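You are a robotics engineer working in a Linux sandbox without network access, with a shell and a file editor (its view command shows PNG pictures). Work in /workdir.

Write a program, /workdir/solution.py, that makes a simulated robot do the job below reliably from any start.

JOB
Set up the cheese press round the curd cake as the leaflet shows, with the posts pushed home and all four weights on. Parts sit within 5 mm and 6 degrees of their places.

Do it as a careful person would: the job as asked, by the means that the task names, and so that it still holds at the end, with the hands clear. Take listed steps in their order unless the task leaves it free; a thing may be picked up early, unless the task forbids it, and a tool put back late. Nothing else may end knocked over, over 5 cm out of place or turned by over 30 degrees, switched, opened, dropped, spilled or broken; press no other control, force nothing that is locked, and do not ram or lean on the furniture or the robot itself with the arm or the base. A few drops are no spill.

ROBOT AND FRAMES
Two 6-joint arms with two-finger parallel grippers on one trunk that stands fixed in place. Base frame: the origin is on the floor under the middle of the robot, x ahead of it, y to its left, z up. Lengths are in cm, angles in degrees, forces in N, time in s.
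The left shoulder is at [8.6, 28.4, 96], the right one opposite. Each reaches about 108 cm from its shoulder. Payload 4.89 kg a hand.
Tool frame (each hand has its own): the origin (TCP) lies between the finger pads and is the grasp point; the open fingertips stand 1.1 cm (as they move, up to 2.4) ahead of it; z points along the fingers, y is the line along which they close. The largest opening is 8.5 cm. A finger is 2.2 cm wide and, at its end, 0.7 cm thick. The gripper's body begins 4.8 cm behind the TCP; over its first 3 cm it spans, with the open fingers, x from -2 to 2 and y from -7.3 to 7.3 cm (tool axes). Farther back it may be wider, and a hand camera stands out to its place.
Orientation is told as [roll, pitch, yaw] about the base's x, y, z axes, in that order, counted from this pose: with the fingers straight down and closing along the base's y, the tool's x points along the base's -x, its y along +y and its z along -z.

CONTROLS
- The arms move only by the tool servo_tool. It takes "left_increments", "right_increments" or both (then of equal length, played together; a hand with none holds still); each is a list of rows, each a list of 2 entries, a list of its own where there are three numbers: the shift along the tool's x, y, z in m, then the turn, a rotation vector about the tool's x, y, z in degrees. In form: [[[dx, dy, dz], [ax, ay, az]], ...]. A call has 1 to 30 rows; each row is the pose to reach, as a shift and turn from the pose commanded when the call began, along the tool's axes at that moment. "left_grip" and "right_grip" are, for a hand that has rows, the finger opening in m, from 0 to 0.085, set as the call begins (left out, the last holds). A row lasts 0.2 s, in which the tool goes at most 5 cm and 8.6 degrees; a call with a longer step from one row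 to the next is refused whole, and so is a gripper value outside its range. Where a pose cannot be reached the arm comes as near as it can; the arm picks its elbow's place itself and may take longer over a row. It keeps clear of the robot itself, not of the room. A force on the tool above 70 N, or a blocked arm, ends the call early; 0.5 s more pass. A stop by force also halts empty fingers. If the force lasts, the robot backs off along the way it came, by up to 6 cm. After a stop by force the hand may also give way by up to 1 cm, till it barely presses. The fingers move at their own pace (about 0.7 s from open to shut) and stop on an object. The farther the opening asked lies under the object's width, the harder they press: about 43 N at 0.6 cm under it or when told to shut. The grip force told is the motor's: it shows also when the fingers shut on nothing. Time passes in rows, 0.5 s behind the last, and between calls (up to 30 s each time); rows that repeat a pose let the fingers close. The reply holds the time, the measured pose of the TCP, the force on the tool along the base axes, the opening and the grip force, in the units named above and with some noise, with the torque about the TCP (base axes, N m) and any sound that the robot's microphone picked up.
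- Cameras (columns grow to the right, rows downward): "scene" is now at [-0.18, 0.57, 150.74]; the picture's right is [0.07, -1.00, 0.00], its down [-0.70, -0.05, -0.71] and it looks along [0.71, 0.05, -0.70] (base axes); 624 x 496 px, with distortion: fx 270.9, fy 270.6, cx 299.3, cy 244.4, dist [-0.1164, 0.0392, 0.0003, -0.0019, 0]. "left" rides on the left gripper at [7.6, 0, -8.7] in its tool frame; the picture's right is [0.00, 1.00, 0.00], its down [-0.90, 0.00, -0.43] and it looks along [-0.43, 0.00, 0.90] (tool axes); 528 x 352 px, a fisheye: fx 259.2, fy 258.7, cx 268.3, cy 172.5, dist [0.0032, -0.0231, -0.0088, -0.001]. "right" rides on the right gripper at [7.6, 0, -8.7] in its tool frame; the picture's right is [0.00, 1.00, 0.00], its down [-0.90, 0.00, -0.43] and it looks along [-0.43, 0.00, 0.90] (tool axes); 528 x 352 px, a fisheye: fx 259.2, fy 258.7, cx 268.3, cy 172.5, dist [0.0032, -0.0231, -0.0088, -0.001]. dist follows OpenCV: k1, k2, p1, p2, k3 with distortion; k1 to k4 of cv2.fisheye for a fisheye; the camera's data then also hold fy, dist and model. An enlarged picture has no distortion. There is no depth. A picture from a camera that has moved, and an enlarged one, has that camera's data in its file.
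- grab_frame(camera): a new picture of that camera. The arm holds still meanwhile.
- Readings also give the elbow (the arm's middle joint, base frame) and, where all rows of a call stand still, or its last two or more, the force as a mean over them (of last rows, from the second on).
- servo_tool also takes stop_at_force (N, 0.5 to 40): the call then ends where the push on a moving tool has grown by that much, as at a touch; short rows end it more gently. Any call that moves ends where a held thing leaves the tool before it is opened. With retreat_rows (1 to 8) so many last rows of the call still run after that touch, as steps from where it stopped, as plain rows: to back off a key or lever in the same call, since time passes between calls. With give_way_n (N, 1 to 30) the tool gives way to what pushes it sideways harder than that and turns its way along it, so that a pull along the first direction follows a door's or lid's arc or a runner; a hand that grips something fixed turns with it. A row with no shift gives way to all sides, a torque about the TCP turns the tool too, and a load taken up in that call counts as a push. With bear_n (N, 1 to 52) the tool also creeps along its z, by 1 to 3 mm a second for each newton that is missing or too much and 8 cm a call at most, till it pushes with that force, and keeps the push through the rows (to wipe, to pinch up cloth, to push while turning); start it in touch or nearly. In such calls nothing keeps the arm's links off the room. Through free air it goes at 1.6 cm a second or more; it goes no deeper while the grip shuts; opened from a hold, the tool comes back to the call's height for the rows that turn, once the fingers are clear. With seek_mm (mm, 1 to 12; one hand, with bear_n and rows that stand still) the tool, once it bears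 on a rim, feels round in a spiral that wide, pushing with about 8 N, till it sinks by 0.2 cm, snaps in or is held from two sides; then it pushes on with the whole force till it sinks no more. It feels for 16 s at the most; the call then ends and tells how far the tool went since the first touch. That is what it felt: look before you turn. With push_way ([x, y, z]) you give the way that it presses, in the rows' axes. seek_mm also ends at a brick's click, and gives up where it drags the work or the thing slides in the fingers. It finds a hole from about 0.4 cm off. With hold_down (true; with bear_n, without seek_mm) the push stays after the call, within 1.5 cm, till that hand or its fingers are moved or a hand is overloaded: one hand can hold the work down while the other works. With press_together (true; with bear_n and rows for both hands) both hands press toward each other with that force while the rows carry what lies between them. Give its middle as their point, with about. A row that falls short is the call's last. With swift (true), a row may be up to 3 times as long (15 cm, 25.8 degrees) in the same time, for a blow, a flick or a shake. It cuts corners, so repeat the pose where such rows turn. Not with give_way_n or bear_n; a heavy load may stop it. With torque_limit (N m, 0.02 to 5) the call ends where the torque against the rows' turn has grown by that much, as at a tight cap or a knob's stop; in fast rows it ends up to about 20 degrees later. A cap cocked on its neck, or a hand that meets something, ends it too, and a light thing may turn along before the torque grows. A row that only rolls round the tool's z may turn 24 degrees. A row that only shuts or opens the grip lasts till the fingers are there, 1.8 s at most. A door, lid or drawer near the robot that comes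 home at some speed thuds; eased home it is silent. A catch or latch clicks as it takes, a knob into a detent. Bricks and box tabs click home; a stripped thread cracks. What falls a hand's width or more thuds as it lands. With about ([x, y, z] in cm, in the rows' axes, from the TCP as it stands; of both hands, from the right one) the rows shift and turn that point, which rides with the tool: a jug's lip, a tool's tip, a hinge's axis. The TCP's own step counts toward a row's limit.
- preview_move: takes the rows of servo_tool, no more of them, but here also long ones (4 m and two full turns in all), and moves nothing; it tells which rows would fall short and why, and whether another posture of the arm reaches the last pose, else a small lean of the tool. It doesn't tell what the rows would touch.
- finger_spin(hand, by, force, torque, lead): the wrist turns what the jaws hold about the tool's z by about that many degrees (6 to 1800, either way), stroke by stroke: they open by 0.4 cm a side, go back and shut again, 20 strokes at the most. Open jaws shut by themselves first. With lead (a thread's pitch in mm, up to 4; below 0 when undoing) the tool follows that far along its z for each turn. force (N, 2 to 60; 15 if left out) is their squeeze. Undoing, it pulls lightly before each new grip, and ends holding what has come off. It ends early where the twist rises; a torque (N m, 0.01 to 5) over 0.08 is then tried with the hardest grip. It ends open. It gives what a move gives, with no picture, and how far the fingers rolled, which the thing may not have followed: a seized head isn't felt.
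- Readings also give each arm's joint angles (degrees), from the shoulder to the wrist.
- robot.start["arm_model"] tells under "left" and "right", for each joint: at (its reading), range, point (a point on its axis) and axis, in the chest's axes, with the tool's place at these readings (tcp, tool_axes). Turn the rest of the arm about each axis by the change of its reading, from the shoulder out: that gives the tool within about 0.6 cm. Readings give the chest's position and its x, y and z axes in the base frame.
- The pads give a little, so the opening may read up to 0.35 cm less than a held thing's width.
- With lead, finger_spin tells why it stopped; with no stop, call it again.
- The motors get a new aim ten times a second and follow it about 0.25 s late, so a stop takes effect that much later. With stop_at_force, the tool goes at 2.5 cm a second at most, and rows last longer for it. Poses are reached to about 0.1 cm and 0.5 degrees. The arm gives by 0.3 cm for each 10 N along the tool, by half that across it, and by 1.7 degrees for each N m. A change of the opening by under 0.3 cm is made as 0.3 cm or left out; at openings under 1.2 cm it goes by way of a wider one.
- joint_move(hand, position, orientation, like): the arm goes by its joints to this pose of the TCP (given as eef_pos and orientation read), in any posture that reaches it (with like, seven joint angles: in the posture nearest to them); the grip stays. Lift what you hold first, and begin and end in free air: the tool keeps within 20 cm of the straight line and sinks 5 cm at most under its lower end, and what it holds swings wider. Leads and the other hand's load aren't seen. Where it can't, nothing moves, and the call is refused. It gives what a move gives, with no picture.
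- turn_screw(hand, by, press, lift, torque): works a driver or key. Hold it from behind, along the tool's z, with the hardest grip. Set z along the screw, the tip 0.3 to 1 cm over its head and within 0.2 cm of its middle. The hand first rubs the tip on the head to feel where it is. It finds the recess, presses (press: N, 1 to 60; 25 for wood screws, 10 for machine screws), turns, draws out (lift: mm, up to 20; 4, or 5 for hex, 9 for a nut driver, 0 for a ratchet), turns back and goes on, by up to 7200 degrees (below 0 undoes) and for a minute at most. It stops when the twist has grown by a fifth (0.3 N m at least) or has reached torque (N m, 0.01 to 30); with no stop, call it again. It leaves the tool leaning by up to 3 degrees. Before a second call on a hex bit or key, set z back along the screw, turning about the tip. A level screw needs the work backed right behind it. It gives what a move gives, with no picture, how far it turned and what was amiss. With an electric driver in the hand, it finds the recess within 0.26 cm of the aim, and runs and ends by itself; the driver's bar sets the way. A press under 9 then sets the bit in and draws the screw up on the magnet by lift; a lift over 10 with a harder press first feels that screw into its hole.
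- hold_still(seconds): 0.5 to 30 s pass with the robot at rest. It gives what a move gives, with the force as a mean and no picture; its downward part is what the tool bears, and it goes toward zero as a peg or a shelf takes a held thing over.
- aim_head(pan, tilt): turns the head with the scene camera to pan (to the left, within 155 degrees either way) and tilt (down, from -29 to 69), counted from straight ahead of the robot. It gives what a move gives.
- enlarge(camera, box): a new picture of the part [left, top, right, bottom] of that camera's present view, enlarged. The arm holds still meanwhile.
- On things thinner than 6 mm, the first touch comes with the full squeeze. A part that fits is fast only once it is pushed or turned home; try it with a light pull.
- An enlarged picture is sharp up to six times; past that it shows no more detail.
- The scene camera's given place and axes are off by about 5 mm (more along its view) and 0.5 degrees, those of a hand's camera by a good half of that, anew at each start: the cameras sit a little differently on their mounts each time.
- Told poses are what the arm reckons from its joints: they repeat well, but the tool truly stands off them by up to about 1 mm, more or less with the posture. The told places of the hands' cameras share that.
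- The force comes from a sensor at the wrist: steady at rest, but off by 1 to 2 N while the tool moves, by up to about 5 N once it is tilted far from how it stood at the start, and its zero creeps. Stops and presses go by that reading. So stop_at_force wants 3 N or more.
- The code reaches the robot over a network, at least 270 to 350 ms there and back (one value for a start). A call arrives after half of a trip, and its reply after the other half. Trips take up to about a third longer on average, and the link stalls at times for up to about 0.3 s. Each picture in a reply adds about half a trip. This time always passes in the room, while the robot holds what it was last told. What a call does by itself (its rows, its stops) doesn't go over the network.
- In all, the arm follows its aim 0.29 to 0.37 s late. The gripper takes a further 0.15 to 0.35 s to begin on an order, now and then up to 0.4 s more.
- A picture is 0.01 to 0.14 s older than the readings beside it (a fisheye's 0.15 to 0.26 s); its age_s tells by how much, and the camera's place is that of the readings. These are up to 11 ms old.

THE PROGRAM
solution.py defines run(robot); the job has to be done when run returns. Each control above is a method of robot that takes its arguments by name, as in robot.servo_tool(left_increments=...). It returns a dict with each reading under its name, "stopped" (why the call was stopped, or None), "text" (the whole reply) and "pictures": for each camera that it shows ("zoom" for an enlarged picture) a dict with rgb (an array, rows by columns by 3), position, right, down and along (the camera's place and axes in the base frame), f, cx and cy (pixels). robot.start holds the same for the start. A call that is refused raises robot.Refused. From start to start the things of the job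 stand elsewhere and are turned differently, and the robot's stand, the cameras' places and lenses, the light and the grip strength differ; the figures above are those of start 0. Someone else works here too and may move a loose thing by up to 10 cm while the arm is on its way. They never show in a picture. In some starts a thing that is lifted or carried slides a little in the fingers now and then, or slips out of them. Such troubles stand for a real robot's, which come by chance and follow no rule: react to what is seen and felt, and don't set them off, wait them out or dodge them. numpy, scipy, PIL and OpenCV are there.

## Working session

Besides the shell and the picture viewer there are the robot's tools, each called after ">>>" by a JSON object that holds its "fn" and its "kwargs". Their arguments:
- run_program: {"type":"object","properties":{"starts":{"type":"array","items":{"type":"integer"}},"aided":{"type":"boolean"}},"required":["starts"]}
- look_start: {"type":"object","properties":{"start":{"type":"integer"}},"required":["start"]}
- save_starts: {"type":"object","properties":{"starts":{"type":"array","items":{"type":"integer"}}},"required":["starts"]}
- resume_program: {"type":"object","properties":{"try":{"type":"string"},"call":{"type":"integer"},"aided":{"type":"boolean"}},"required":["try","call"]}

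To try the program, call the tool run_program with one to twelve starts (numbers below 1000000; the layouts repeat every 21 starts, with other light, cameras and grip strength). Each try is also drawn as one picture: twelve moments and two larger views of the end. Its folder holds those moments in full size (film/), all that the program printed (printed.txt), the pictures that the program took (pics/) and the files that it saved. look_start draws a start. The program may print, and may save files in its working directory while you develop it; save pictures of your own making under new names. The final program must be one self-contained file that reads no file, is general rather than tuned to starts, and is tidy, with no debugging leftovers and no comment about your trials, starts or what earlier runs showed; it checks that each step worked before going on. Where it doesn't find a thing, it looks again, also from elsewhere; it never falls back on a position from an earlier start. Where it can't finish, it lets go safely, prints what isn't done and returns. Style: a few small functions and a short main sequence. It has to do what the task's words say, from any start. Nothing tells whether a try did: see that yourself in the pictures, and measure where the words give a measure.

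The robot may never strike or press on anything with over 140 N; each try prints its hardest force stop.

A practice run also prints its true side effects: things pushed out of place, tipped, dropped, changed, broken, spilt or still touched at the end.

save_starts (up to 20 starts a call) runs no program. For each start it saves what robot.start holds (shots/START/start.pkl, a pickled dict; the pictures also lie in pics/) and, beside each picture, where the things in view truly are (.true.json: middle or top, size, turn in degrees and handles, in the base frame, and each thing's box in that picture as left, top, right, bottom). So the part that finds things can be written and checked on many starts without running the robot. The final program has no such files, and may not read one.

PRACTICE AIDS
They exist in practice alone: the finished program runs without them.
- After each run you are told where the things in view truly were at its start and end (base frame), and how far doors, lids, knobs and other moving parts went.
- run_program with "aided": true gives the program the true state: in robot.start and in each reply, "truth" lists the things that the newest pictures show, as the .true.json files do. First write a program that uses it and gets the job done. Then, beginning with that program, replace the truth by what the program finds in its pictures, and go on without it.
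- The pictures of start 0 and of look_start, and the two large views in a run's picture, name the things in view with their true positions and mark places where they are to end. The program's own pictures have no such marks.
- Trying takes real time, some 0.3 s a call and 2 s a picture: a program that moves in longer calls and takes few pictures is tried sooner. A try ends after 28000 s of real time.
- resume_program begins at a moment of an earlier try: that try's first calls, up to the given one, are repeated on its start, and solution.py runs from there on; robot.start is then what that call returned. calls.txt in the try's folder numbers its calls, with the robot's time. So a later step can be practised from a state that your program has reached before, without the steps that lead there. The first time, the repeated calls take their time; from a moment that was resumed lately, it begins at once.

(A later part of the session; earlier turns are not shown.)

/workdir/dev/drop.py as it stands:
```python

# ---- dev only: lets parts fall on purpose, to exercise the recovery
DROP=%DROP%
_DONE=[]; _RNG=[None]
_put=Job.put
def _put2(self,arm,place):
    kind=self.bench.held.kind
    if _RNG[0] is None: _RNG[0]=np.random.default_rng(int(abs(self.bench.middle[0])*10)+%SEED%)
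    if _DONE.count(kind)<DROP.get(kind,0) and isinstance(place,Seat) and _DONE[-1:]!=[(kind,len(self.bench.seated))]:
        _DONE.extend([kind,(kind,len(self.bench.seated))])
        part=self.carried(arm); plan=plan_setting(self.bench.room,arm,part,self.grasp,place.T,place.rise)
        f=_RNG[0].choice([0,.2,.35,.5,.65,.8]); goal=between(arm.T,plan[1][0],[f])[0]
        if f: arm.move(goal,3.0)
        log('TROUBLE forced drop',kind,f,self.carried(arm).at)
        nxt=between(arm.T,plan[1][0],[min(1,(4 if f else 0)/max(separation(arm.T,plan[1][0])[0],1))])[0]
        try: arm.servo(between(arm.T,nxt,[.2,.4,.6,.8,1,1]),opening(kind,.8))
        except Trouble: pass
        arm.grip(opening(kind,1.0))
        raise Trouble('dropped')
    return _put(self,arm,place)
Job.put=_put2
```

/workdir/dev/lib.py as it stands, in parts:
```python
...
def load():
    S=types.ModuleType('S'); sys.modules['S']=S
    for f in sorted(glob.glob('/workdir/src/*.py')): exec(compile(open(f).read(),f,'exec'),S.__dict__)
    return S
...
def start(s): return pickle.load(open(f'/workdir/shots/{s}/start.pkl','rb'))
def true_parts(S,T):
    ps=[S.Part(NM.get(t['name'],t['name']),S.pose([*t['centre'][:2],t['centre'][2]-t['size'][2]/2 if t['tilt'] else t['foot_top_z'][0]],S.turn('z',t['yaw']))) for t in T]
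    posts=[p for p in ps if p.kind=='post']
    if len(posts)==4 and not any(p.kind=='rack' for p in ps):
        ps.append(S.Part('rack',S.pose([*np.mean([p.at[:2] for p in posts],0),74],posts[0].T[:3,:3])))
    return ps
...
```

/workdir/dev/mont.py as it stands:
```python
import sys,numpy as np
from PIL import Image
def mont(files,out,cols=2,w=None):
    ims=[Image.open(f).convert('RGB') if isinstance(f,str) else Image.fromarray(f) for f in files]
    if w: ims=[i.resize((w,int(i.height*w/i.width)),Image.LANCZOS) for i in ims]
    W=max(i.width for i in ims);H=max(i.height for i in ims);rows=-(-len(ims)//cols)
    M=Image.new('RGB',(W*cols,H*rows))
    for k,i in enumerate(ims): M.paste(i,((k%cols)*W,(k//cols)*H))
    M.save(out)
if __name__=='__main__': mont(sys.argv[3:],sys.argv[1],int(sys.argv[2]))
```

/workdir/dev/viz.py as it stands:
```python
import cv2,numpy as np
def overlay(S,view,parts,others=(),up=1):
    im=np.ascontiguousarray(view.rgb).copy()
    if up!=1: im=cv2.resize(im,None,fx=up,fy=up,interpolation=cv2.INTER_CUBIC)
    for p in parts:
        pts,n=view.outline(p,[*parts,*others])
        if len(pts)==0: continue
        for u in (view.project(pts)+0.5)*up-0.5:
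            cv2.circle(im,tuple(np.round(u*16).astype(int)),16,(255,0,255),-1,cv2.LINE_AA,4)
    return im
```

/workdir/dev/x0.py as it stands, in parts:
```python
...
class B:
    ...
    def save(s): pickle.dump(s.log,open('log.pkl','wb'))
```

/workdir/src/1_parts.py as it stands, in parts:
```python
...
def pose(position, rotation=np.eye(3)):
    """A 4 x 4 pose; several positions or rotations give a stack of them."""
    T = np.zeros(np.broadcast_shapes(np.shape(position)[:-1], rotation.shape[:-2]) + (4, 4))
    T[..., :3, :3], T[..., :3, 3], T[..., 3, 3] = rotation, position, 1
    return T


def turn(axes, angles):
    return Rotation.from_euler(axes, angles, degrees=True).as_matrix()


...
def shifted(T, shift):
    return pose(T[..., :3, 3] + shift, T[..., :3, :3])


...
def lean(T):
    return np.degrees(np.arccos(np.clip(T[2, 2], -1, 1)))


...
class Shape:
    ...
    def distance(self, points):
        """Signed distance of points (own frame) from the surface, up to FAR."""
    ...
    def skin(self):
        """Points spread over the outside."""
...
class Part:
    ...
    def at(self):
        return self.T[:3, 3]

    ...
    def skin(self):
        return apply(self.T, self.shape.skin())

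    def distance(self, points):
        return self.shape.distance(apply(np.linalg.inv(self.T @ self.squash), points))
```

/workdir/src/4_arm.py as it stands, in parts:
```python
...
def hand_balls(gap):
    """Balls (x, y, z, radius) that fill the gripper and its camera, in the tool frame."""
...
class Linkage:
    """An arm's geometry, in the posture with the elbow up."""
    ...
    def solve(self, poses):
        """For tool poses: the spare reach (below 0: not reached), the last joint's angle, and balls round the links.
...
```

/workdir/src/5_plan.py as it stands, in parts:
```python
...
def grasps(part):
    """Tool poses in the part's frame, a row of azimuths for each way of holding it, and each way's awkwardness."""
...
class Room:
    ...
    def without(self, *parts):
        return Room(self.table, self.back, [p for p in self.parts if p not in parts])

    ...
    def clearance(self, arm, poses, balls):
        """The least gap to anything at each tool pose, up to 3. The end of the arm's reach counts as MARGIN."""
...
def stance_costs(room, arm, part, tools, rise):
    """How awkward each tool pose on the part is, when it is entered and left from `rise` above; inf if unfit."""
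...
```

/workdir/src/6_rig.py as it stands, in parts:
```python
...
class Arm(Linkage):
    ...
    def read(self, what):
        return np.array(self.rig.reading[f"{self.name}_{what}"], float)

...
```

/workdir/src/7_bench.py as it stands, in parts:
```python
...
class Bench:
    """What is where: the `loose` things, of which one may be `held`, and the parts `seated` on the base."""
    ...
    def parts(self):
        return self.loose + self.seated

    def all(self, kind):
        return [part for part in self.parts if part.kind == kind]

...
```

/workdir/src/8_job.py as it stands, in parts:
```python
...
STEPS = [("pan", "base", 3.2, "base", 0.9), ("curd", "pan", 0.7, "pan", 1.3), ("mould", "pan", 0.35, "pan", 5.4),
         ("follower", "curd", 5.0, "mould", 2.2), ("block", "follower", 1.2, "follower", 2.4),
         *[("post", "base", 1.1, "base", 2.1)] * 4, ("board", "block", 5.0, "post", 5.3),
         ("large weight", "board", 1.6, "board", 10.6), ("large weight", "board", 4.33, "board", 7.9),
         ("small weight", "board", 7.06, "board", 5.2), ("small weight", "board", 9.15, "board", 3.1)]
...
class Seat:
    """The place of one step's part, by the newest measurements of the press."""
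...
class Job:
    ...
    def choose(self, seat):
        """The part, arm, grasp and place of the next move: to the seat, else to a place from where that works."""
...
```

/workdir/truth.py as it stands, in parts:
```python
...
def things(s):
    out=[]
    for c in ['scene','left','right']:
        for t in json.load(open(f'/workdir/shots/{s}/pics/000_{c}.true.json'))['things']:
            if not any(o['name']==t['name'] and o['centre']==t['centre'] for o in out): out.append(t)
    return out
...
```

```bash
cd /workdir && cat dev/harness.py dev/resume.py dev/ptest.py; cat dev/mkdrop.sh
```

```text
# ---- development harness
import pickle as _pk, time as _tm, traceback as _tb
_JOB=[None]; _LOG=open('log.txt','w'); _VIEWS=[]; _RIG=[None]; _N=[0]; _PICS=[0]
np.set_printoptions(precision=2,suppress=True,linewidth=200)
def log(*a):
    r=_RIG[0]; print(f"[{_N[0]} {r.reading['time_s'] if r else 0}]",*a,file=_LOG,flush=True)
_call=Rig.call
def _call2(self,control,**kw):
    _RIG[0]=self; _N[0]+=1
    r=_call(self,control,**kw)
    if control in('enlarge','grab_frame'): _PICS[0]+=1
    if control=='servo_tool':
        h='left' if 'left_increments' in kw else 'right'
        extra={k:v for k,v in kw.items() if 'increments' not in k}
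        known=('time_s','left_e','right_e','left_o','right_o','left_f','right_f','left_t','right_t','left_g','right_g','left_j','right_j','chest','head','left joints','right joints','left_mean','right_mean')
        more=[l for l in r['text'].split('\n') if not l.startswith(known)]
        log('   .',h[0],len(kw[h+'_increments']),r[h+'_eef_pos'],r[h+'_orientation'],'F',r.get(h+'_mean force',r[h+'_ft_force']),'gap',r[h+'_finger_gap'],r[h+'_gripper_force'],extra or '',more or '')
    return r
Rig.call=_call2
_look=Rig.look
def _look2(self,camera,points):
    v=_look(self,camera,points)
    import sys; f=sys._getframe(1); tag='<'.join([n for n in (g.f_code.co_name for g,_ in _tb.walk_stack(f)) if n not in ('g','<listcomp>')][:2])
    v.index=len(_VIEWS); job=globals().get('_JOB',[None])[0]
    _VIEWS.append(dict(n=_N[0],pic=_PICS[0],tag=tag,camera=camera,data={k:x for k,x in v.data.items() if k!='rgb'},mount=v.mount.copy(),balls=v.robot_balls,
        tools={a.name:(a.T,a.gap) for a in self.arms},truth=self.reading.get('truth'),parts=[(p.kind,p.T.copy()) for p in job.parts] if job else None))
    log('   look',v.index,camera,tag,round(v.data['f']))
    return v
Rig.look=_look2
_run=run
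def run(robot):
    t=_tm.process_time()
    try: _run(robot)
    except Exception: log(_tb.format_exc()); print(_tb.format_exc()[-600:])
    finally: log('END cpu',_tm.process_time()-t); _pk.dump(_VIEWS,open('views.pkl','wb'))
_NM={'press base':'base','whey pan':'pan','curd cake':'curd','cheese mould':'mould','pusher block':'block','top board':'board','press post':'post','post rack':'rack','curd saucer':'saucer'}
_TRUE={}
def report(job,parts,views,ref=None):
    T=job.rig.reading.get('truth') or []; T=T.get('things',[]) if isinstance(T,dict) else T
    def err(p):
        c=[p.point(z=(4.1 if p.kind=='base' else p.shape.height)/2)-t['centre'] for t in T if _NM.get(t['name'],t['name'])==p.kind]
        return min(c,key=np.linalg.norm) if c else None
    out=[]
    for p in parts:
        e=err(p)
        if ref and e is not None and err(ref) is not None: e=e-err(ref)
        out.append(f"{p.kind}{p.at if len(parts)>1 else ''} ev{evidence(p,views,job.parts)*100:.0f}"+(f" err{e}" if e is not None else ''))
    return '; '.join(out)

def _wrap(cls,name,before=None,after=None):
    f=getattr(cls,name)
    def g(self,*a,**k):
        s=before(self,*a,**k) if before else None; r=None
        try:
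            r=f(self,*a,**k); return r
        finally:
            if after: after(self,s,r,*a,**k)
    g.__name__=name; setattr(cls,name,g)
_LAST=[[]]
_fit=fit
def fit(fr,views,*a,**k): _LAST[0]=views; return _fit(fr,views,*a,**k)
_wrap(Bench,'__init__',after=lambda b,s,r,*a:_JOB.__setitem__(0,b))
_wrap(Trouble,'__init__',before=lambda t,m:log('TROUBLE',m))
_wrap(Job,'approach',before=lambda j,arm,p,g,r:log('STEP',p.kind,p.at,arm.name,round(180-lean(g)),'' if p.stands else f'LYING {lean(p.T):.0f}'))
_wrap(Job,'put',before=lambda j,arm,pl:log('PUT',type(pl).__name__,pl.T[:3,3]))
_wrap(Job,'move_part',after=lambda j,s,r,seat:r and log('SEATED',seat.kind,j.bench.seated[-1].at-(seat.T[:3,3] if seat.kind!='post' else j.bench.seated[-1].at),round(lean(j.bench.seated[-1].T),1)))
_wrap(Bench,'close_look',before=lambda b,arm,p:p.at.copy(),after=lambda b,s,r,arm,p:log('close_look',p.kind,p.at-s,report(b,[p],_LAST[0])))
_wrap(Bench,'measure',before=lambda b,p,g,pv:p.T.copy(),after=lambda b,s,r,p,g,pv:r is not None and log('press',p.kind,p.at-s[:3,3],'lean',p.T[:2,2]*57.3,round(r,2),[(round(a,2).item(),n) for a,n in [support(v,p,b.parts) for v in _LAST[0]] if n],report(b,[p],_LAST[0],b.one('base')),'off',(p.at-b.one('base').at)[:2]))
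_wrap(Bench,'find_standing',before=lambda b,*a,**k:(list(b.loose),b.missing(),_tm.process_time()),after=lambda b,s,r,views,*a,**k:s[1] and log('sought',k,[(p.kind,p.middle.round(1).tolist(),round(lean(p.T)),round(evidence(p,views,b.parts),2).item()) for p in b.loose if p not in s[0]],'MISSING',b.missing(),round(_tm.process_time()-s[2])))
_wrap(Bench,'survey',after=lambda b,s,r:log('table',b.table,[np.r_[np.degrees(m[:3]),m[3:]] for m in b.rig.mounts.values()]))
_wrap(Arm,'squeeze',after=lambda a,s,r:log('squeeze',a.gap,round(r,2)))
_wrap(Bench,'find_strays',before=lambda b,*a,**k:(list(b.loose),b.missing(),_tm.process_time()),after=lambda b,s,r,views,*a,**k:s[1] and log('sought heights',[(p.kind,p.middle.round(1).tolist(),round(lean(p.T)),round(evidence(p,views,b.parts),2).item()) for p in b.loose if p not in s[0]],'MISSING',b.missing(),round(_tm.process_time()-s[2])))
_ST={'arm_model': {'left': {'at': [-9.26, 5.56, 0.0, 104.37, 109.84, 90.08, -9.23], 'range': [[-170.0, 170.0], [-95.0, 112.0], [0.0, 0.0], [2.0, 164.0], [-66.0, 273.0], [-170.0, 170.0], [-175.0, 175.0]], 'point': [[6.0, 42.0, 0.0], [8.22, 28.38, 0.0], [8.22, 28.38, 0.0], [10.18, 41.97, 42.3], [46.55, 47.9, 28.94], [48.6, 35.36, 28.94], [58.45, 36.98, 18.92]], 'axis': [[0.0, 0.0, -1.0], [-0.1608, 0.987, 0.0], [0.0, 0.0, 0.0], [-0.1608, 0.987, 0.0], [0.1608, -0.987, 0.0], [0.987, 0.1608, -0.0017], [0.0019, -0.0011, 1.0]], 'slides': [False, False, False, False, False, False, False], 'tcp': [58.42, 37.0, 4.72], 'tool_axes': [[-1.0, -0.0004, 0.0019], [-0.0004, 1.0, 0.0011], [-0.0019, 0.0011, -1.0]]}, 'right': {'at': [8.21, 20.56, 0.0, 83.74, 104.27, 89.97, 8.3], 'range': [[-170.0, 170.0], [-95.0, 112.0], [0.0, 0.0], [2.0, 164.0], [-66.0, 273.0], [-170.0, 170.0], [-175.0, 175.0]], 'point': [[6.0, -42.0, 0.0], [4.03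, -28.34, 0.0], [4.03, -28.34, 0.0], [20.68, -39.17, 39.79], [58.27, -33.75, 30.11], [56.46, -21.18, 30.11], [66.35, -19.75, 20.1]], 'axis': [[0.0, 0.0, 1.0], [-0.1428, 0.9897, 0.0], [0.0, 0.0, 0.0], [-0.1428, 0.9897, 0.0], [0.1428, -0.9897, 0.0], [-0.9897, -0.1428, 0.0005], [-0.0006, 0.0004, -1.0]], 'slides': [False, False, False, False, False, False, False], 'tcp': [66.34, -19.74, 5.9], 'tool_axes': [[-1.0, 0.0015, 0.0006], [0.0015, 1.0, 0.0004], [-0.0006, 0.0004, -1.0]]}}, 'pictures': {'scene': {'position': [0.62, -0.23, 152.58], 'right': [-0.0252, -0.9997, 0.0], 'down': [-0.5375, 0.0136, -0.8431], 'along': [0.8429, -0.0213, -0.5377], 'f': 305.8, 'cx': 299.3, 'cy': 244.4, 'fy': 305.5, 'dist': [-0.1164, 0.0392, 0.0003, -0.0019, 0.0], 'model': 'radial', 'age_s': 0.025}, 'right': {'position': [58.8, -19.65, 110.53], 'right': [0.001, 1.0, -0.0003], 'down': [0.9027, -0.0009, 0.4303], 'along': [0.4303, -0.0008, -0.9027], 'f': 259.2, 'cx': 268.3, 'cy': 172.5, 'fy': 258.7, 'dist': [0.0032, -0.0231, -0.0088, -0.001], 'model': 'fisheye', 'age_s': 0.18}, 'left': {'position': [50.73, 37.09, 109.43], 'right': [-0.0009, 1.0, 0.0004], 'down': [0.9033, 0.0006, 0.4289], 'along': [0.4289, 0.0007, -0.9033], 'f': 259.2, 'cx': 268.3, 'cy': 172.5, 'fy': 258.7, 'dist': [0.0032, -0.0231, -0.0088, -0.001], 'model': 'fisheye', 'age_s': 0.222}}}
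def resumed(robot):
    for c,p in _ST['pictures'].items(): p['rgb']=np.zeros((496,624,3) if c=='scene' else (352,528,3),np.uint8)
    class R:
        start={**_ST,**{k:v for k,v in robot.start.items() if k!='pictures'}}
        def __getattr__(self,n): return getattr(robot,n)
    return Rig(R())
from lib import *
import time
S=load()
LEAF={0:(102,11),1:(106,1),2:(106.5,2),3:(102,1),4:(107,-3),5:(111,-8),6:(99.5,-22),7:(108,-10),8:(104,6),9:(105,-9),10:(107,-6),11:(107,-4),12:(102,2),13:(109,-6),14:(106,-11),15:(111,3),16:(109,-9),17:(108,4),18:(109,-2),19:(108,0)}
mode=sys.argv[1]; res=[]
for s in map(int,sys.argv[2:]):
  for rep in range(3):
    rng=np.random.default_rng(s*10+rep)
    st=start(s); parts=true_parts(S,things(s))
    R=S.turn('y',-58); parts.append(S.Part('leaflet',S.pose(np.array([*LEAF[s],74])+15.3*R[:,0],R)))
    rig=types.SimpleNamespace(arms=[S.Linkage(st['arm_model'][h],np.array(st['chest position'])) for h in('left','right')])
    b=S.Bench(rig); b.loose=parts; job=S.Job.__new__(S.Job); job.rig,job.bench=rig,b
    n={'post':5+rng.integers(4),'top':10+rng.integers(4),'near':10+rng.integers(4)}[mode]
    for step in S.STEPS[:n]:
        seat=S.Seat(b,*step); p=min((p for p in b.loose if p.kind==seat.kind),key=lambda p:p.at[0]); p.T=seat.T; b.loose.remove(p); b.seated.append(p)
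    seat=S.Seat(b,*S.STEPS[n]); p=min((p for p in b.loose if p.kind==seat.kind),key=lambda p:p.at[0]); at0=p.at.copy()
    for q in [q for q in b.loose if q.kind==p.kind and q is not p]: q.kind='other'
    others=[q for q in b.parts if q is not p]
    while True:
        if mode=='post':
            m=at0+rng.uniform(0,.6)*(b.middle-at0); a=rng.uniform(0,360); R=S.turn('yz',[90,a])
            p.T=S.pose([*(m[:2]+rng.normal(0,2,2)),74.7],R)
        elif mode=='top': p.T=b.one('board').T@S.pose([rng.uniform(-7.5,7.5),rng.uniform(-6,6),1.6])
        else: p.T=b.one('base').T@S.pose([rng.uniform(-16,16),rng.uniform(-15,15),0])
        if all(q.distance(p.skin()).min()>(-.1 if q.kind=='board' and mode=='top' else .1) and p.distance(q.skin()).min()>-.1 for q in others) and np.linalg.norm((p.at-b.middle)[:2])>3.6 and p.middle[0]>60: break
    t=time.time(); out=''
    for k in range(3):
        try: q,arm,g,place=job.choose(seat)
        except S.Trouble: out+='FAIL'; break
        out+=f"{'LR'[rig.arms.index(arm)]}{180-S.lean(g):.0f}/{g[2,3]:.0f} "
        if place is seat: break
        q.T=place.T; out+='relay '
    res.append('FAIL' not in out)
    if 'FAIL' in out or 'relay' in out: print(s,rep,n,(p.middle-b.middle).round(),p.T[:2,2].round(1),out,round(time.time()-t),flush=True)
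print(mode,sum(res),len(res))
#!/bin/bash
# mkdrop.sh "{'post':1}" seed
cd /workdir; sed "s/%DROP%/$1/; s/%SEED%/${2:-0}/" dev/drop.py > /tmp/drop_.py; dev/build.sh /tmp/drop_.py
```

```bash
cd /workdir && cat > solution.py <<'EOF'
def run(robot):
    s = robot.start
    print({k: s[k] for k in ("time_s", "right_eef_pos", "right_orientation", "right_finger_gap", "right_gripper_force") if k in s})
    print(s.get("stopped"), s.get("heard"))
    for k in range(4):
        r = robot.grab_frame(camera="scene")
        T = r.get("truth") or []
        T = T.get("things", []) if isinstance(T, dict) else T
        print(r.get("time_s"), [(t["centre"], t.get("tilt")) for t in T if t["name"] == "large weight"])
EOF
```

```text
(no output)
```

>>> {"fn": "resume_program", "kwargs": {"try": "069_start72", "call": 448, "aided": true}}

```text
start 72: the program ran to its end; ended at 951 s after 4 calls; force stops 0; side effects: press weight on the floor; picture: runs/070_start72/film.png
truly, at the start (base frame, cm): press base middle [78.0, 1.1, 76.0], turned -92.0 degrees; whey pan middle [70.6, 17.9, 75.0], turned -91.0 degrees; curd cake middle [95.6, 8.6, 76.5], turned -36.0 degrees; cheese mould middle [73.5, 30.6, 77.7], turned 108.0 degrees; follower middle [72.3, -14.8, 75.8], turned 98.0 degrees; pusher block middle [66.1, 5.3, 76.5], turned 28.0 degrees; top board middle [90.1, -32.4, 80.1], turned -88.0 degrees; large weight middle [93.7, -3.4, 75.4], turned 53.0 degrees; large weight middle [67.5, -24.5, 75.4], turned 126.0 degrees; small weight middle [95.7, -17.9, 75.0], turned -50.0 degrees; small weight middle [94.7, -46.9, 75.0], turned -64.0 degrees; press post middle [80.9, 46.3, 84.4], turned -91.0 degrees; press post middle [86.9, 46.3, 84.4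], turned -91.0 degrees; press post middle [80.8, 40.3, 84.4], turned -91.0 degrees; press post middle [86.8, 40.3, 84.4], turned -91.0 degrees; post rack middle [83.9, 43.3, 76.2], turned -91.0 degrees
truly, at the end (base frame, cm): press base middle [78.0, 1.1, 76.0], turned -92.0 degrees; whey pan middle [78.1, 1.1, 78.2], turned -97.0 degrees; curd cake middle [78.0, 1.2, 80.4], turned -47.0 degrees; cheese mould middle [78.0, 1.2, 81.3], turned 88.0 degrees; follower middle [78.0, 1.2, 84.7], turned 108.0 degrees; pusher block middle [78.0, 1.2, 86.6], turned 19.0 degrees; top board middle [78.1, 1.2, 95.2], turned -92.0 degrees; large weight middle [93.7, -3.4, 75.4], turned 53.0 degrees; large weight middle [64.6, -19.4, 1.4], turned -134.0 degrees; small weight middle [95.7, -17.9, 75.0], turned -50.0 degrees; small weight middle [94.7, -46.9, 75.0], turned -64.0 degrees; press post middle [82.9, -5.7, 84.6], turned -131.0 degrees; press post middle [72.7, -5.3, 84.6], turned -128.0 degrees; press post middle [83.4, 7.5, 84.6], turned -116.0 degrees; press post middle [73.2, 7.9, 84.6], turned -116.0 degrees; leaflet middle [114.6, -10.3, 87.3], turned -101.0 degrees
{'time_s': 948.6, 'right_eef_pos': [72.89, -13.63, 98.95], 'right_orientation': [0.0, 38.9, -135.1], 'right_finger_gap': 4.91, 'right_gripper_force': 0.1}
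stopped in row 7 (right hand): the held thing left the tool; the commanded pose is now the measured one thud, thud
None [([93.7, -3.4, 75.4], 0), ([64.6, -18.4, 1.7], 174)]
None [([93.7, -3.4, 75.4], 0), ([64.6, -19.4, 1.4], 180)]
None [([93.7, -3.4, 75.4], 0), ([64.6, -19.4, 1.4], 180)]
None [([93.7, -3.4, 75.4], 0), ([64.6, -19.4, 1.4], 180)]
```

```bash
cd /workdir && cat src/*.py > solution.py && ls runs/070_start72/pics && cat runs/070_start72/pics/001_scene.json; python3 - <<'EOF'
from PIL import Image
import glob
f=sorted(glob.glob('/workdir/runs/070_start72/pics/*scene.png'))[-1]
im=Image.open(f); im.crop((150,180,520,400)).resize((1110,660),Image.LANCZOS).save('/tmp/t72.png')
EOF
grep -l "left the tool" runs/*/log.txt | wc -l; grep -B3 -A0 "left the tool'" runs/06[27]_*/log.txt | cut -c1-220 | head -60
```

```text
497_scene.json
497_scene.png
498_scene.json
498_scene.png
499_scene.json
499_scene.png
500_scene.json
500_scene.png
59cat: runs/070_start72/pics/001_scene.json: No such file or directory
```

View /tmp/t72.png

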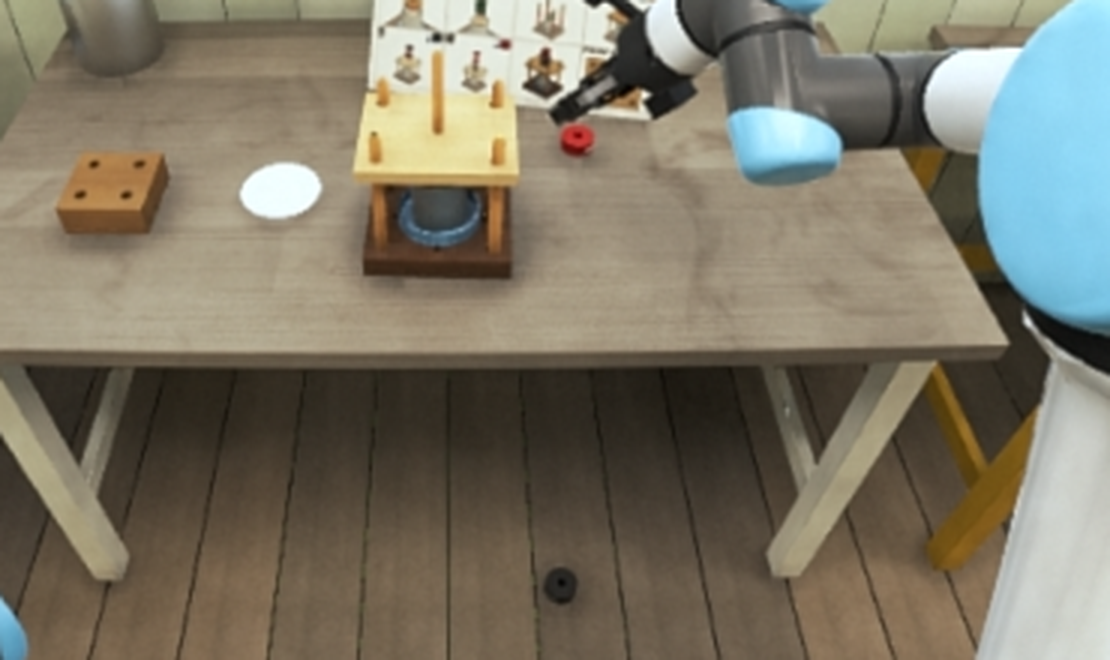

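```bash
cd /workdir && python3 - <<'EOF'
import json,numpy as np,cv2
c=json.load(open('runs/070_start72/pics/500_scene.json'))
K=np.array([[c['f'],0,c['cx']],[0,c['fy'],c['cy']],[0,0,1]])
for uv in [(10,347),(560,347),(1003,343),(75,20),(820,45)]:
    p=np.array([[[150+uv[0]/3,180+uv[1]/3]]]); x,y=cv2.undistortPoints(p,K,np.array(c['dist']))[0,0]
    d=x*np.array(c['right'])+y*np.array(c['down'])+np.array(c['along']); o=np.array(c['position'])
    print(uv,(o+d*(74-o[2])/d[2]).round(1))
EOF
python3 - <<'EOF'
import glob,re
for f in sorted(glob.glob('/workdir/runs/0[3-6]*/log.txt')):
    L=open(f).read().split('\n')
    for i,l in enumerate(L):
        if 'TROUBLE' in l and 'left the tool' in l:
            st=[x for x in L[:i] if 'STEP' in x]
            if not st: continue
            j=max(k for k in range(i) if 'left the tool' in L[k] and '   .' in L[k])
            prev=[x for x in L[:j] if '   . ' in x][-1]
            put=any('PUT' in x for x in L[L.index(st[-1]):i])
            so=next((x for x in L[i:] if 'sought heights' in x or 'STEP' in x),'')
            print(f.split('/')[3],re.sub(r'\s+',' ',st[-1].split('STEP')[1]),'|','travel' if put else 'rise',re.sub(r'\s+',' ',re.search(r'\[[^\]]*\]',prev.split(' . ')[1]).group()),'->',re.sub(r'\s+',' ',L[j].split(' . ')[1].split(']')[0]),re.search(r'row \d+',L[j]).group(),'|',re.sub(r'\s+',' ',so.split('] ',1)[-1])[:75])
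EOF
```

```text
(10, 347) [59.8 48.9 74. ]
(560, 347) [ 60.2 -12.4  74. ]
(1003, 343) [ 59.8 -63.6  74. ]
(75, 20) [129.8  63.7  74. ]
(820, 45) [121.9 -61.6  74. ]
035_start24  small weight [ 69.51 -42.08 73.92] right 39  | travel [81.28, -9.68, 101.11] -> r 10 [84.35, 1.22, 104.15 row 6 | STEP small weight [ 77.19 -16.07 73.92] left 39 
036_start1  pan [70.62 22.61 73.84] right 39  | rise [74.66, 19.87, 77.2] -> r 9 [74.62, 19.86, 82.93 row 7 | STEP pan [70.74 22.63 73.85] right 39 
038_start10  large weight [ 73.88 -33.04 73.95] right 39  | rise [73.57, -33.21, 76.53] -> r 14 [73.51, -33.16, 86.66 row 10 | STEP large weight [ 73.81 -32.45 73.92] right 39 
041_start31  small weight [ 71.09 -47.96 73.9 ] right 39  | rise [70.65, -48.15, 76.6] -> r 9 [70.67, -48.11, 83.62 row 9 | sought heights [('small weight', [71.0, -48.8, 74.9], 0, 0.95)] MISSING [] 
050_start153  board [ 81.99 -33.8 74.05] right 39  | travel [82.14, -33.12, 91.53] -> r 8 [82.98, -29.36, 103.42 row 6 | sought heights [('board', [82.6, -31.9, 80.2], 0, 0.94)] MISSING [] 26
050_start161  pan [71.37 25.98 73.94] right 39  | travel [71.2, 21.08, 84.24] -> r 18 [76.69, 8.84, 85.25 row 6 | sought heights [('pan', [74.0, 20.7, 74.9], 0, 0.92)] MISSING [] 4
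050_start179  follower [96.54 -9.56 73.94] right 39  | rise [95.8, -10.09, 78.18] -> r 9 [95.76, -10.09, 83.99 row 7 | sought heights [('follower', [96.4, -9.4, 75.7], 2, 0.9)] MISSING [] 15
050_start179  follower [96.49 -9.39 73.93] right 39  | rise [95.7, -9.89, 78.09] -> r 9 [95.74, -9.9, 83.97 row 7 | sought heights [('follower', [96.3, -9.2, 75.8], 2, 0.91)] MISSING [] 13
050_start179  block [ 70.08 -41.72 73.94] right 39  | rise [69.36, -41.77, 78.7] -> r 9 [69.33, -41.74, 85.38 row 8 | sought heights [('block', [73.1, -45.1, 75.7], 90, 0.94)] MISSING [] 3
050_start179  small weight [ 82.6 -29.05 73.94] right 39  | travel [81.99, -29.3, 83.84] -> r 13 [81.51, -14.11, 99.87 row 9 | sought heights [('small weight', [82.3, -17.9, 74.9], 3, 0.96)] MISSING [] 
050_start189  mould [103.88 57. 74.02] left 39  | rise [103.8, 57.31, 79.98] -> l 10 [103.75, 57.3, 87.29 row 9 | 
051_start126  large weight [ 68.62 -14.8 74.03] left 39  | rise [68.47, -14.57, 76.67] -> l 14 [68.49, -14.55, 85.31 row 9 | sought heights [('large weight', [69.0, -15.0, 75.4], 0, 0.98)] MISSING [] 
062_start44  block [ 75.31 -15.48 73.82] left 39  | rise [74.72, -15.42, 78.56] -> l 9 [74.73, -15.38, 85.0 row 7 | sought heights [('block', [76.5, -15.1, 76.3], 0, 0.96)] MISSING [] 2
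062_start44  large weight [ 68.64 -30.67 73.82] left 39  | travel [68.64, -30.27, 89.01] -> l 13 [80.35, -11.23, 100.86 row 10 | sought heights [('large weight', [72.3, -18.1, 75.2], 0, 0.96)] MISSING [] 
062_start44  small weight [ 85.46 -48.02 73.82] right 39  | travel [84.96, -48.15, 83.47] -> r 23 [86.45, -11.95, 100.55 row 16 | sought heights [('small weight', [86.4, -16.5, 74.8], 0, 0.95)] MISSING [] 
062_start48  mould [75.83 12.87 73.92] left 39  | rise [75.51, 12.82, 79.84] -> l 10 [75.52, 12.82, 87.0 row 9 | sought heights [('mould', [76.0, 13.3, 77.7], 0, 0.89)] MISSING [] 20
067_start56  large weight [ 68.64 -37.3 73.95] right 39  | rise [68.28, -37.09, 76.57] -> r 14 [68.31, -37.03, 89.14 row 14 | sought heights [('large weight', [65.0, -43.1, 75.3], 0, 0.94)] MISSING [] 
067_start56  large weight [ 72.57 -24.33 73.95] right 39  | travel [72.17, -24.17, 86.42] -> r 12 [78.68, -20.39, 94.49 row 5 | sought heights [('large weight', [75.3, -22.7, 75.3], 1, 0.96)] MISSING [] 
```

```bash
cd /workdir && ls shots | head -30 | tr '\n' ' '; cat truth.py | head -30; cat > dev/far.py <<'EOF'
from lib import *
import time
S=load()
LEAF={0:(102,11),1:(106,1),2:(106.5,2),3:(102,1),4:(107,-3),5:(111,-8),6:(99.5,-22),7:(108,-10),8:(104,6),9:(105,-9),10:(107,-6),11:(107,-4),12:(102,2),13:(109,-6),14:(106,-11),15:(111,3),16:(109,-9),17:(108,4),18:(109,-2),19:(108,0),20:(108,0)}
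def setup(s,n):
    st=start(s); parts=true_parts(S,things(s))
    R=S.turn('y',-58); parts.append(S.Part('leaflet',S.pose(np.array([*LEAF[s%21],74])+15.3*R[:,0],R)))
    rig=types.SimpleNamespace(arms=[S.Linkage(st['arm_model'][h],np.array(st['chest position'])) for h in('left','right')])
    b=S.Bench(rig); b.loose=parts; job=S.Job.__new__(S.Job); job.rig,job.bench=rig,b; b.room
    for step in S.STEPS[:n]:
        seat=S.Seat(b,*step); p=min((p for p in b.loose if p.kind==seat.kind),key=lambda p:p.at[0]); p.T=seat.T; b.loose.remove(p); b.seated.append(p)
    seat=S.Seat(b,*S.STEPS[n]); p=min((p for p in b.loose if p.kind==seat.kind),key=lambda p:p.at[0])
    return job,b,seat,p
if __name__=='__main__':
    job,b,seat,p=setup(5,1)
    p.T=S.pose([111.5,17.5,74]); a=job.rig.arms[0]
    print(a.origin,a.upper,a.fore,a.wrist,a.tool,a.sides)
    S.TILTS=(39,46,53,60,64,68,72,75,78,82,86,90)
    room=b.room.without(p)
    for t,local in zip(S.TILTS,S.grasps(p)[0]):
        tools=p.T@local; sp=a.solve(tools)[0]; cl=room.clearance(a,tools,S.hand_balls(7.3)); c=S.stance_costs(room,a,p,tools,7)
        print(t,'spare',sp.max().round(1),'clear',cl.max().round(1),'cost',c.min().round(1),(c<np.inf).sum(),tools[sp.argmax()][:3,3])
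EOF
python3 dev/far.py
```

```text
0 1 10 105 106 107 108 109 11 110 111 112 113 114 115 116 117 118 119 12 120 121 122 123 124 126 127 128 129 13 import json,pickle
def things(s):
    out=[]
    for c in ['scene','left','right']:
        for t in json.load(open(f'/workdir/shots/{s}/pics/000_{c}.true.json'))['things']:
            if not any(o['name']==t['name'] and o['centre']==t['centre'] for o in out): out.append(t)
    return out
if __name__=='__main__':
  for s in range(20):
    st=pickle.load(open(f'shots/{s}/start.pkl','rb'))
    T=things(s)
    print(s,'L',st['left_eef_pos'],'R',st['right_eef_pos'],st['pictures']['scene']['position'],len(T), 'table',T[0]['foot_top_z'])
    print('   ','; '.join(f"{t['name'].split()[-1] if 'weight' not in t['name'] else t['name'][0]+'w'} {t['centre'][0]:.0f},{t['centre'][1]:.0f}"+(f" y{t['yaw']:.0f}" if t['name'] in('press base','top board','post rack') else '') for t in T))
  import collections
  d=collections.defaultdict(set)
  for s in range(20):
    for t in things(s): d[t['name']].add((tuple(t['size']),tuple(t['foot_top_z'])))
  for k,v in d.items(): print(k,v)
[ 6.01 41.99 96.01] 42.501224468797375 39.20156372236511 9.998615999999998 24.209364000000004 [  0.  -13.8 -13.8  -0.7  -0.7 -13.4 -13.4]
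39 spare -2.6 clear -1.6 cost inf 0 [111.03  17.65  78.01]
46 spare -1.4 clear -0.5 cost inf 0 [110.97  17.67  77.94]
53 spare -0.7 clear -0.7 cost inf 0 [110.91  17.69  77.83]
60 spare -0.7 clear -0.7 cost inf 0 [110.88  17.77  77.69]
64 spare -0.9 clear -1.0 cost inf 0 [110.86  17.79  77.6 ]
68 spare -1.3 clear -0.8 cost inf 0 [110.84  17.79  77.5 ]
72 spare -2.4 clear -1.4 cost inf 0 [110.86  17.87  77.39]
75 spare -3.0 clear -2.0 cost inf 0 [110.85  17.88  77.3 ]
78 spare -4.5 clear -3.5 cost inf 0 [110.88  17.95  77.21]
82 spare -6.8 clear -5.8 cost inf 0 [110.93  18.02  77.08]
86 spare -9.0 clear -8.0 cost inf 0 [110.72  17.5   76.94]
90 spare -9.0 clear -8.0 cost inf 0 [110.72  17.5   76.8 ]
```

```bash
cd /workdir && python3 - <<'EOF'
import glob,re,numpy as np
seen=set()
for f in sorted(glob.glob('/workdir/runs/0[2-6]*/log.txt')):
    L=open(f).read().split('\n')
    for i,l in enumerate(L):
        if 'TROUBLE' in l and ('not where' in l or 'met something' in l):
            st=[x for x in L[:i] if 'STEP' in x]; nx=[x for x in L[i:] if 'STEP' in x]
            if not st: continue
            g=lambda x:np.array(re.search(r'\[([^\]]*)\]',x.split('STEP')[1]).group(1).split(),float)[:2]
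            k=st[-1].split('STEP')[1].split('[')[0]
            so=next((x for x in L[i:] if 'sought' in x),'')
            print(f.split('/')[3],k,g(st[-1]),'->',g(nx[0]) if nx else None, np.linalg.norm(g(nx[0])-g(st[-1])).round(1) if nx else '', l.split('TROUBLE')[1][:30])
EOF
cat > /tmp/pos.py <<'EOF'
import sys; sys.path.insert(0,'/workdir/dev')
from far import *
for s in range(20):
    ps=true_parts(S,things(s))
    print(s,[(p.kind,p.at[:2].round().tolist(),min(np.linalg.norm(p.at+[0,0,4]-[6,y,96]) for y in(42,-42)).round(1).item()) for p in ps if min(np.linalg.norm(p.at+[0,0,4]-[6,y,96]) for y in(42,-42))>97],LEAF[s])
EOF
python3 /tmp/pos.py
```

```text
027_start0  block  [72.02 18.4 ] -> [69.36 11.77] 7.1  the block is not where it was
028_start11  mould  [68.59 28.77] -> [66.46 21.06] 8.0  the mould is not where it was
028_start4  mould  [69.54 35.55] -> [66.32 29.17] 7.1  the mould is not where it was
028_start8  follower  [96.98  8.22] -> [98.27 -1.12] 9.4  the follower is not where it 
028_start9  block  [66.17  5.24] -> [64.09 -2.49] 8.0  the block is not where it was
034_start12  pan  [65.59 19.34] -> [75.08 19.91] 9.5  the pan is not where it was s
034_start18  post  [85.87 33.2 ] -> [85.82 33.19] 0.1  the post is not where it was 
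034_start18  post  [85.82 33.19] -> [85.82 33.19] 0.0  the post is not where it was 
034_start18  post  [85.82 33.19] -> [85.82 33.19] 0.0  the post is not where it was 
034_start18  post  [85.82 33.19] -> [85.82 33.19] 0.0  the post is not where it was 
034_start18  post  [85.82 33.19] -> [85.82 33.19] 0.0  the post is not where it was 
034_start18  post  [85.82 33.19] -> None   the post is not where it was 
034_start23  small weight  [ 85.6  -47.96] -> [ 79.99 -42.73] 7.7  the small weight is not where
037_start7  post  [85.74 -2.76] -> [85.62 -2.84] 0.1  the post is not where it was 
037_start7  post  [85.62 -2.84] -> [85.62 -2.84] 0.0  the post is not where it was 
037_start7  post  [85.62 -2.84] -> [85.62 -2.84] 0.0  the post is not where it was 
037_start7  post  [85.62 -2.84] -> None   the post is not where it was 
037_start9  post  [83.33  7.41] -> [83.37  7.48] 0.1  the post is not where it was 
037_start9  post  [83.37  7.48] -> [83.37  7.48] 0.0  the post is not where it was 
037_start9  post  [83.37  7.48] -> [83.37  7.48] 0.0  the post is not where it was 
037_start9  post  [83.37  7.48] -> None   the post is not where it was 
038_start7  post  [66.94 26.57] -> [66.57 26.59] 0.4  the post is not where it was 
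038_start7  small weight  [ 80.57 -55.38] -> [ 77.42 -50.85] 5.5  the small weight is not where
038_start9  post  [87.94 24.78] -> [87.8  24.74] 0.1  the post is not where it was 
038_start9  post  [87.8  24.74] -> [87.92 24.78] 0.1  the post is not where it was 
038_start9  post  [87.92 24.78] -> [87.8  24.75] 0.1  the post is not where it was 
038_start9  post  [87.8  24.75] -> [87.91 24.77] 0.1  the post is not where it was 
038_start9  post  [87.91 24.77] -> [87.91 24.77] 0.0  the post is not where it was 
038_start9  post  [87.91 24.77] -> None   the post is not where it was 
039_start11  follower  [54.5  70.44] -> None   the follower is not where it 
039_start14  mould  [ 52.41 -54.54] -> [102.7  -69.81] 52.6  the mould is not where it was
039_start14  mould  [102.7  -69.81] -> [ 52.57 -62.05] 50.7  the mould is not where it was
039_start14  mould  [ 52.57 -62.05] -> [ 51.7 -60.4] 1.9  the mould is not where it was
039_start14  mould  [ 51.7 -60.4] -> [ 52.4  -54.51] 5.9  the mould is not where it was
039_start14  mould  [ 52.4  -54.51] -> None   the mould is not where it was
039_start5  mould  [ 56.58 -54.3 ] -> [ 56.66 -54.28] 0.1  the mould is not where it was
039_start5  mould  [ 56.66 -54.28] -> [ 56.71 -54.22] 0.1  the mould is not where it was
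039_start5  mould  [ 56.71 -54.22] -> [52.69 47.4 ] 101.7  the mould is not where it was
039_start5  mould  [52.69 47.4 ] -> [ 75.5  -72.66] 122.2  the mould is not where it was
039_start5  mould  [ 75.5  -72.66] -> None   the mould is not where it was
041_start30  small weight  [ 94.58 -46.9 ] -> [ 95.53 -17.99] 28.9  the small weight is not where
042_start34  follower  [ 69.49 -12.87] -> [ 76.23 -20.31] 10.0  the follower is not where it 
042_start38  pan  [68.79 38.24] -> [67.44 31.25] 7.1  the pan is not where it was s
042_start39  pan  [67.65 22.09] -> [74.23 28.72] 9.3  the pan is not where it was s
050_start118  curd  [91.24 27.01] -> [97.56 32.44] 8.3  the curd is not where it was 
050_start153  pan  [68.24  0.32] -> [67.68 -5.27] 5.6  the hand met something on its
050_start243  curd  [64.95 30.12] -> [64.87 24.45] 5.7  the curd is not where it was 
051_start126  small weight  [73.99 -0.11] -> [69.38  2.03] 5.1  the small weight is not where
051_start206  follower  [72.24 20.23] -> [65.15 24.74] 8.4  the follower is not where it 
066_start189  mould  [107.71  65.69] -> [107.46  65.45] 0.3  the mould is not where it was
066_start189  mould  [107.46  65.45] -> None   the mould is not where it was
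067_start53  large weight  [ 80.26 -39.7 ] -> [ 75.73 -32.8 ] 8.3  the large weight is not where
067_start54  pan  [65.64 19.32] -> [70.   15.21] 6.0  the pan is not where it was s
067_start58  mould  [72.89 32.63] -> [67.43 30.05] 6.0  the mould is not where it was
067_start59  large weight  [65.8  -2.12] -> [65.85 -9.67] 7.6  the hand met something on its
0 [('mould', [104.0, 57.0], 101.0)] (102, 11)
1 [('curd', [100.0, 14.0], 99.5)] (106, 1)
2 [('curd', [100.0, 24.0], 97.2), ('large weight', [99.0, -14.0], 99.0)] (106.5, 2)
3 [('mould', [104.0, 54.0], 100.3)] (102, 1)
4 [('block', [98.0, -9.0], 99.0)] (107, -3)
5 [('curd', [104.0, 12.0], 103.7), ('block', [100.0, -13.0], 100.1)] (111, -8)
6 [('curd', [104.0, 8.0], 105.6)] (99.5, -22)
7 [('pan', [97.0, -3.0], 100.9)] (108, -10)
8 [('follower', [97.0, 8.0], 98.7)] (104, 6)
9 [('curd', [96.0, 9.0], 97.3), ('large weight', [94.0, -3.0], 97.5)] (105, -9)
10 [] (107, -6)
11 [('follower', [96.0, -10.0], 97.7)] (107, -4)
12 [] (102, 2)
13 [('pan', [98.0, -1.0], 102.1)] (109, -6)
14 [('mould', [102.0, 22.0], 99.6)] (106, -11)
15 [] (111, 3)
16 [('post', [102.0, 34.0], 97.5)] (109, -9)
17 [] (108, 4)
18 [('base', [94.0, -1.0], 98.2)] (109, -2)
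19 [('curd', [102.0, 33.0], 98.3)] (108, 0)
```

```bash
cd /workdir && cat > dev/moved.py <<'EOF'
from far import *
# moved.py first last : random moves of the part that is next, planning only
def case(seed):
    rng=np.random.default_rng(seed); s=seed%20; n=rng.choice([0,1,1,2,3,4,9,10,11,12,13])
    job,b,seat,p=setup(s,n); T0=p.T.copy()
    for q in [q for q in b.loose if q.kind==p.kind and q is not p]:
        if rng.random()<.5: p=q; T0=p.T.copy()
    for q in [q for q in b.loose if q.kind==p.kind and q is not p]: q.kind='other'
    others=[q for q in b.parts if q is not p]
    for _ in range(100):
        a=rng.uniform(0,2*np.pi); p.T=S.shifted(T0,rng.uniform(5,10)*np.array([np.cos(a),np.sin(a),0]))
        if p.at[0]>61+p.shape.extent and abs(p.at[1])<64 and all(q.distance(p.skin()).min()>1 and p.distance(q.skin()).min()>1 for q in others): break
    else: return None
    t=time.time(); out=''; at=p.at.copy(); near=min((q.distance(p.skin()).min().round(1).item(),q.kind) for q in others)
    for k in range(3):
        try: q,arm,g,place=job.choose(seat)
        except S.Trouble: out+='FAIL'; break
        out+=f"{'LR'[job.rig.arms.index(arm)]}{180-S.lean(g):.0f} "
        if place is seat: break
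        q.T=place.T; out+='relay '
    print(seed,s,p.kind,at[:2].round(1),'d',min(np.linalg.norm(at+[0,0,4]-[6,y,96]) for y in(42,-42)).round(1),near,out,round(time.time()-t),flush=True)
if __name__=='__main__':
    for seed in (range(int(sys.argv[2]),int(sys.argv[3])) if sys.argv[1]=='r' else map(int,sys.argv[1:])): case(seed)
EOF
export OMP_NUM_THREADS=1 OPENBLAS_NUM_THREADS=1
(timeout 550 python3 dev/moved.py r 0 1000 > /tmp/mv_a.txt 2>&1 &) ; timeout 550 python3 dev/moved.py r 1000 2000 > /tmp/mv_b.txt 2>&1; sleep 2; cat /tmp/mv_[ab].txt | wc -l; grep -h "FAIL\|relay\|Error" /tmp/mv_[ab].txt
```

```text
1867
174 14 mould [97.2 24.9] d 94.5 (1.3, 'rack') L15 relay L60  1
182 2 large weight [97.2 -6.2] d 99.6 (1.6, 'base') FAIL 13
289 9 large weight [92.   2.4] d 96.4 (4.0, 'base') FAIL 17
335 15 curd [95.9 47.2] d 91.8 (1.6, 'rack') FAIL 10
441 1 board [ 91.2 -12.5] d 92.0 (2.5, 'base') R39 relay R39  2
465 5 curd [107.8  19. ] d 105.9 (3.6, 'leaflet') FAIL 9
559 19 curd [102.5  24.2] d 99.8 (3.4, 'leaflet') L60 relay L53  2
600 0 mould [113.3  57.5] d 109.9 (8.9, 'board') FAIL 8
654 14 mould [110.4  21.5] d 107.9 (7.7, 'leaflet') FAIL 5
705 5 curd [108.2  18.3] d 106.4 (2.8, 'leaflet') FAIL 8
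734 14 mould [109.1  18.8] d 107.2 (5.0, 'leaflet') FAIL 5
905 5 board [100.7 -25.1] d 97.9 (1.0, 'leaflet') R39 relay R39  2
989 9 large weight [89.6  0.5] d 95.0 (1.6, 'base') FAIL 11
1009 9 large weight [91.3  1.2] d 96.2 (3.3, 'base') FAIL 11
1054 14 mould [104.4  15. ] d 103.6 (1.4, 'leaflet') FAIL 4
1079 19 curd [111.3  29.4] d 107.5 (5.1, 'leaflet') FAIL 9
1126 6 curd [109.  12.] d 108.7 (8.9, 'board') FAIL 10
1146 6 curd [110.2   5.6] d 111.7 (6.1, 'leaflet') FAIL 9
1196 16 board [ 96.5 -20.8] d 94.7 (1.5, 'base') R24 relay R39  2
1206 6 curd [110.3   2.1] d 113.1 (4.4, 'leaflet') FAIL 9
1279 19 curd [108.7  26.6] d 105.4 (2.4, 'leaflet') FAIL 10
1326 6 curd [111.6   2.9] d 114.0 (5.7, 'leaflet') FAIL 10
1465 5 curd [105.4   1.8] d 108.7 (2.8, 'leaflet') FAIL 9
1486 6 curd [108.9  11.3] d 108.8 (8.9, 'board') FAIL 9
1529 9 large weight [90.4  2.7] d 94.8 (2.3, 'base') FAIL 16
1629 9 large weight [91.3  1.5] d 96.2 (3.3, 'base') FAIL 11
1666 6 curd [106.4  17.2] d 104.9 (8.9, 'board') FAIL 10
1682 2 large weight [96.6 -7.1] d 98.7 (1.2, 'base') FAIL 18
1705 5 board [ 99.7 -26.5] d 96.6 (2.1, 'leaflet') R39 relay R39  2
1706 6 curd [107.7   1.7] d 110.8 (2.2, 'leaflet') FAIL 9
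1773 13 curd [94.1 35.5] d 90.1 (1.2, 'rack') FAIL 11
1842 2 large weight [97.2 -5.7] d 99.7 (1.4, 'base') FAIL 17
```

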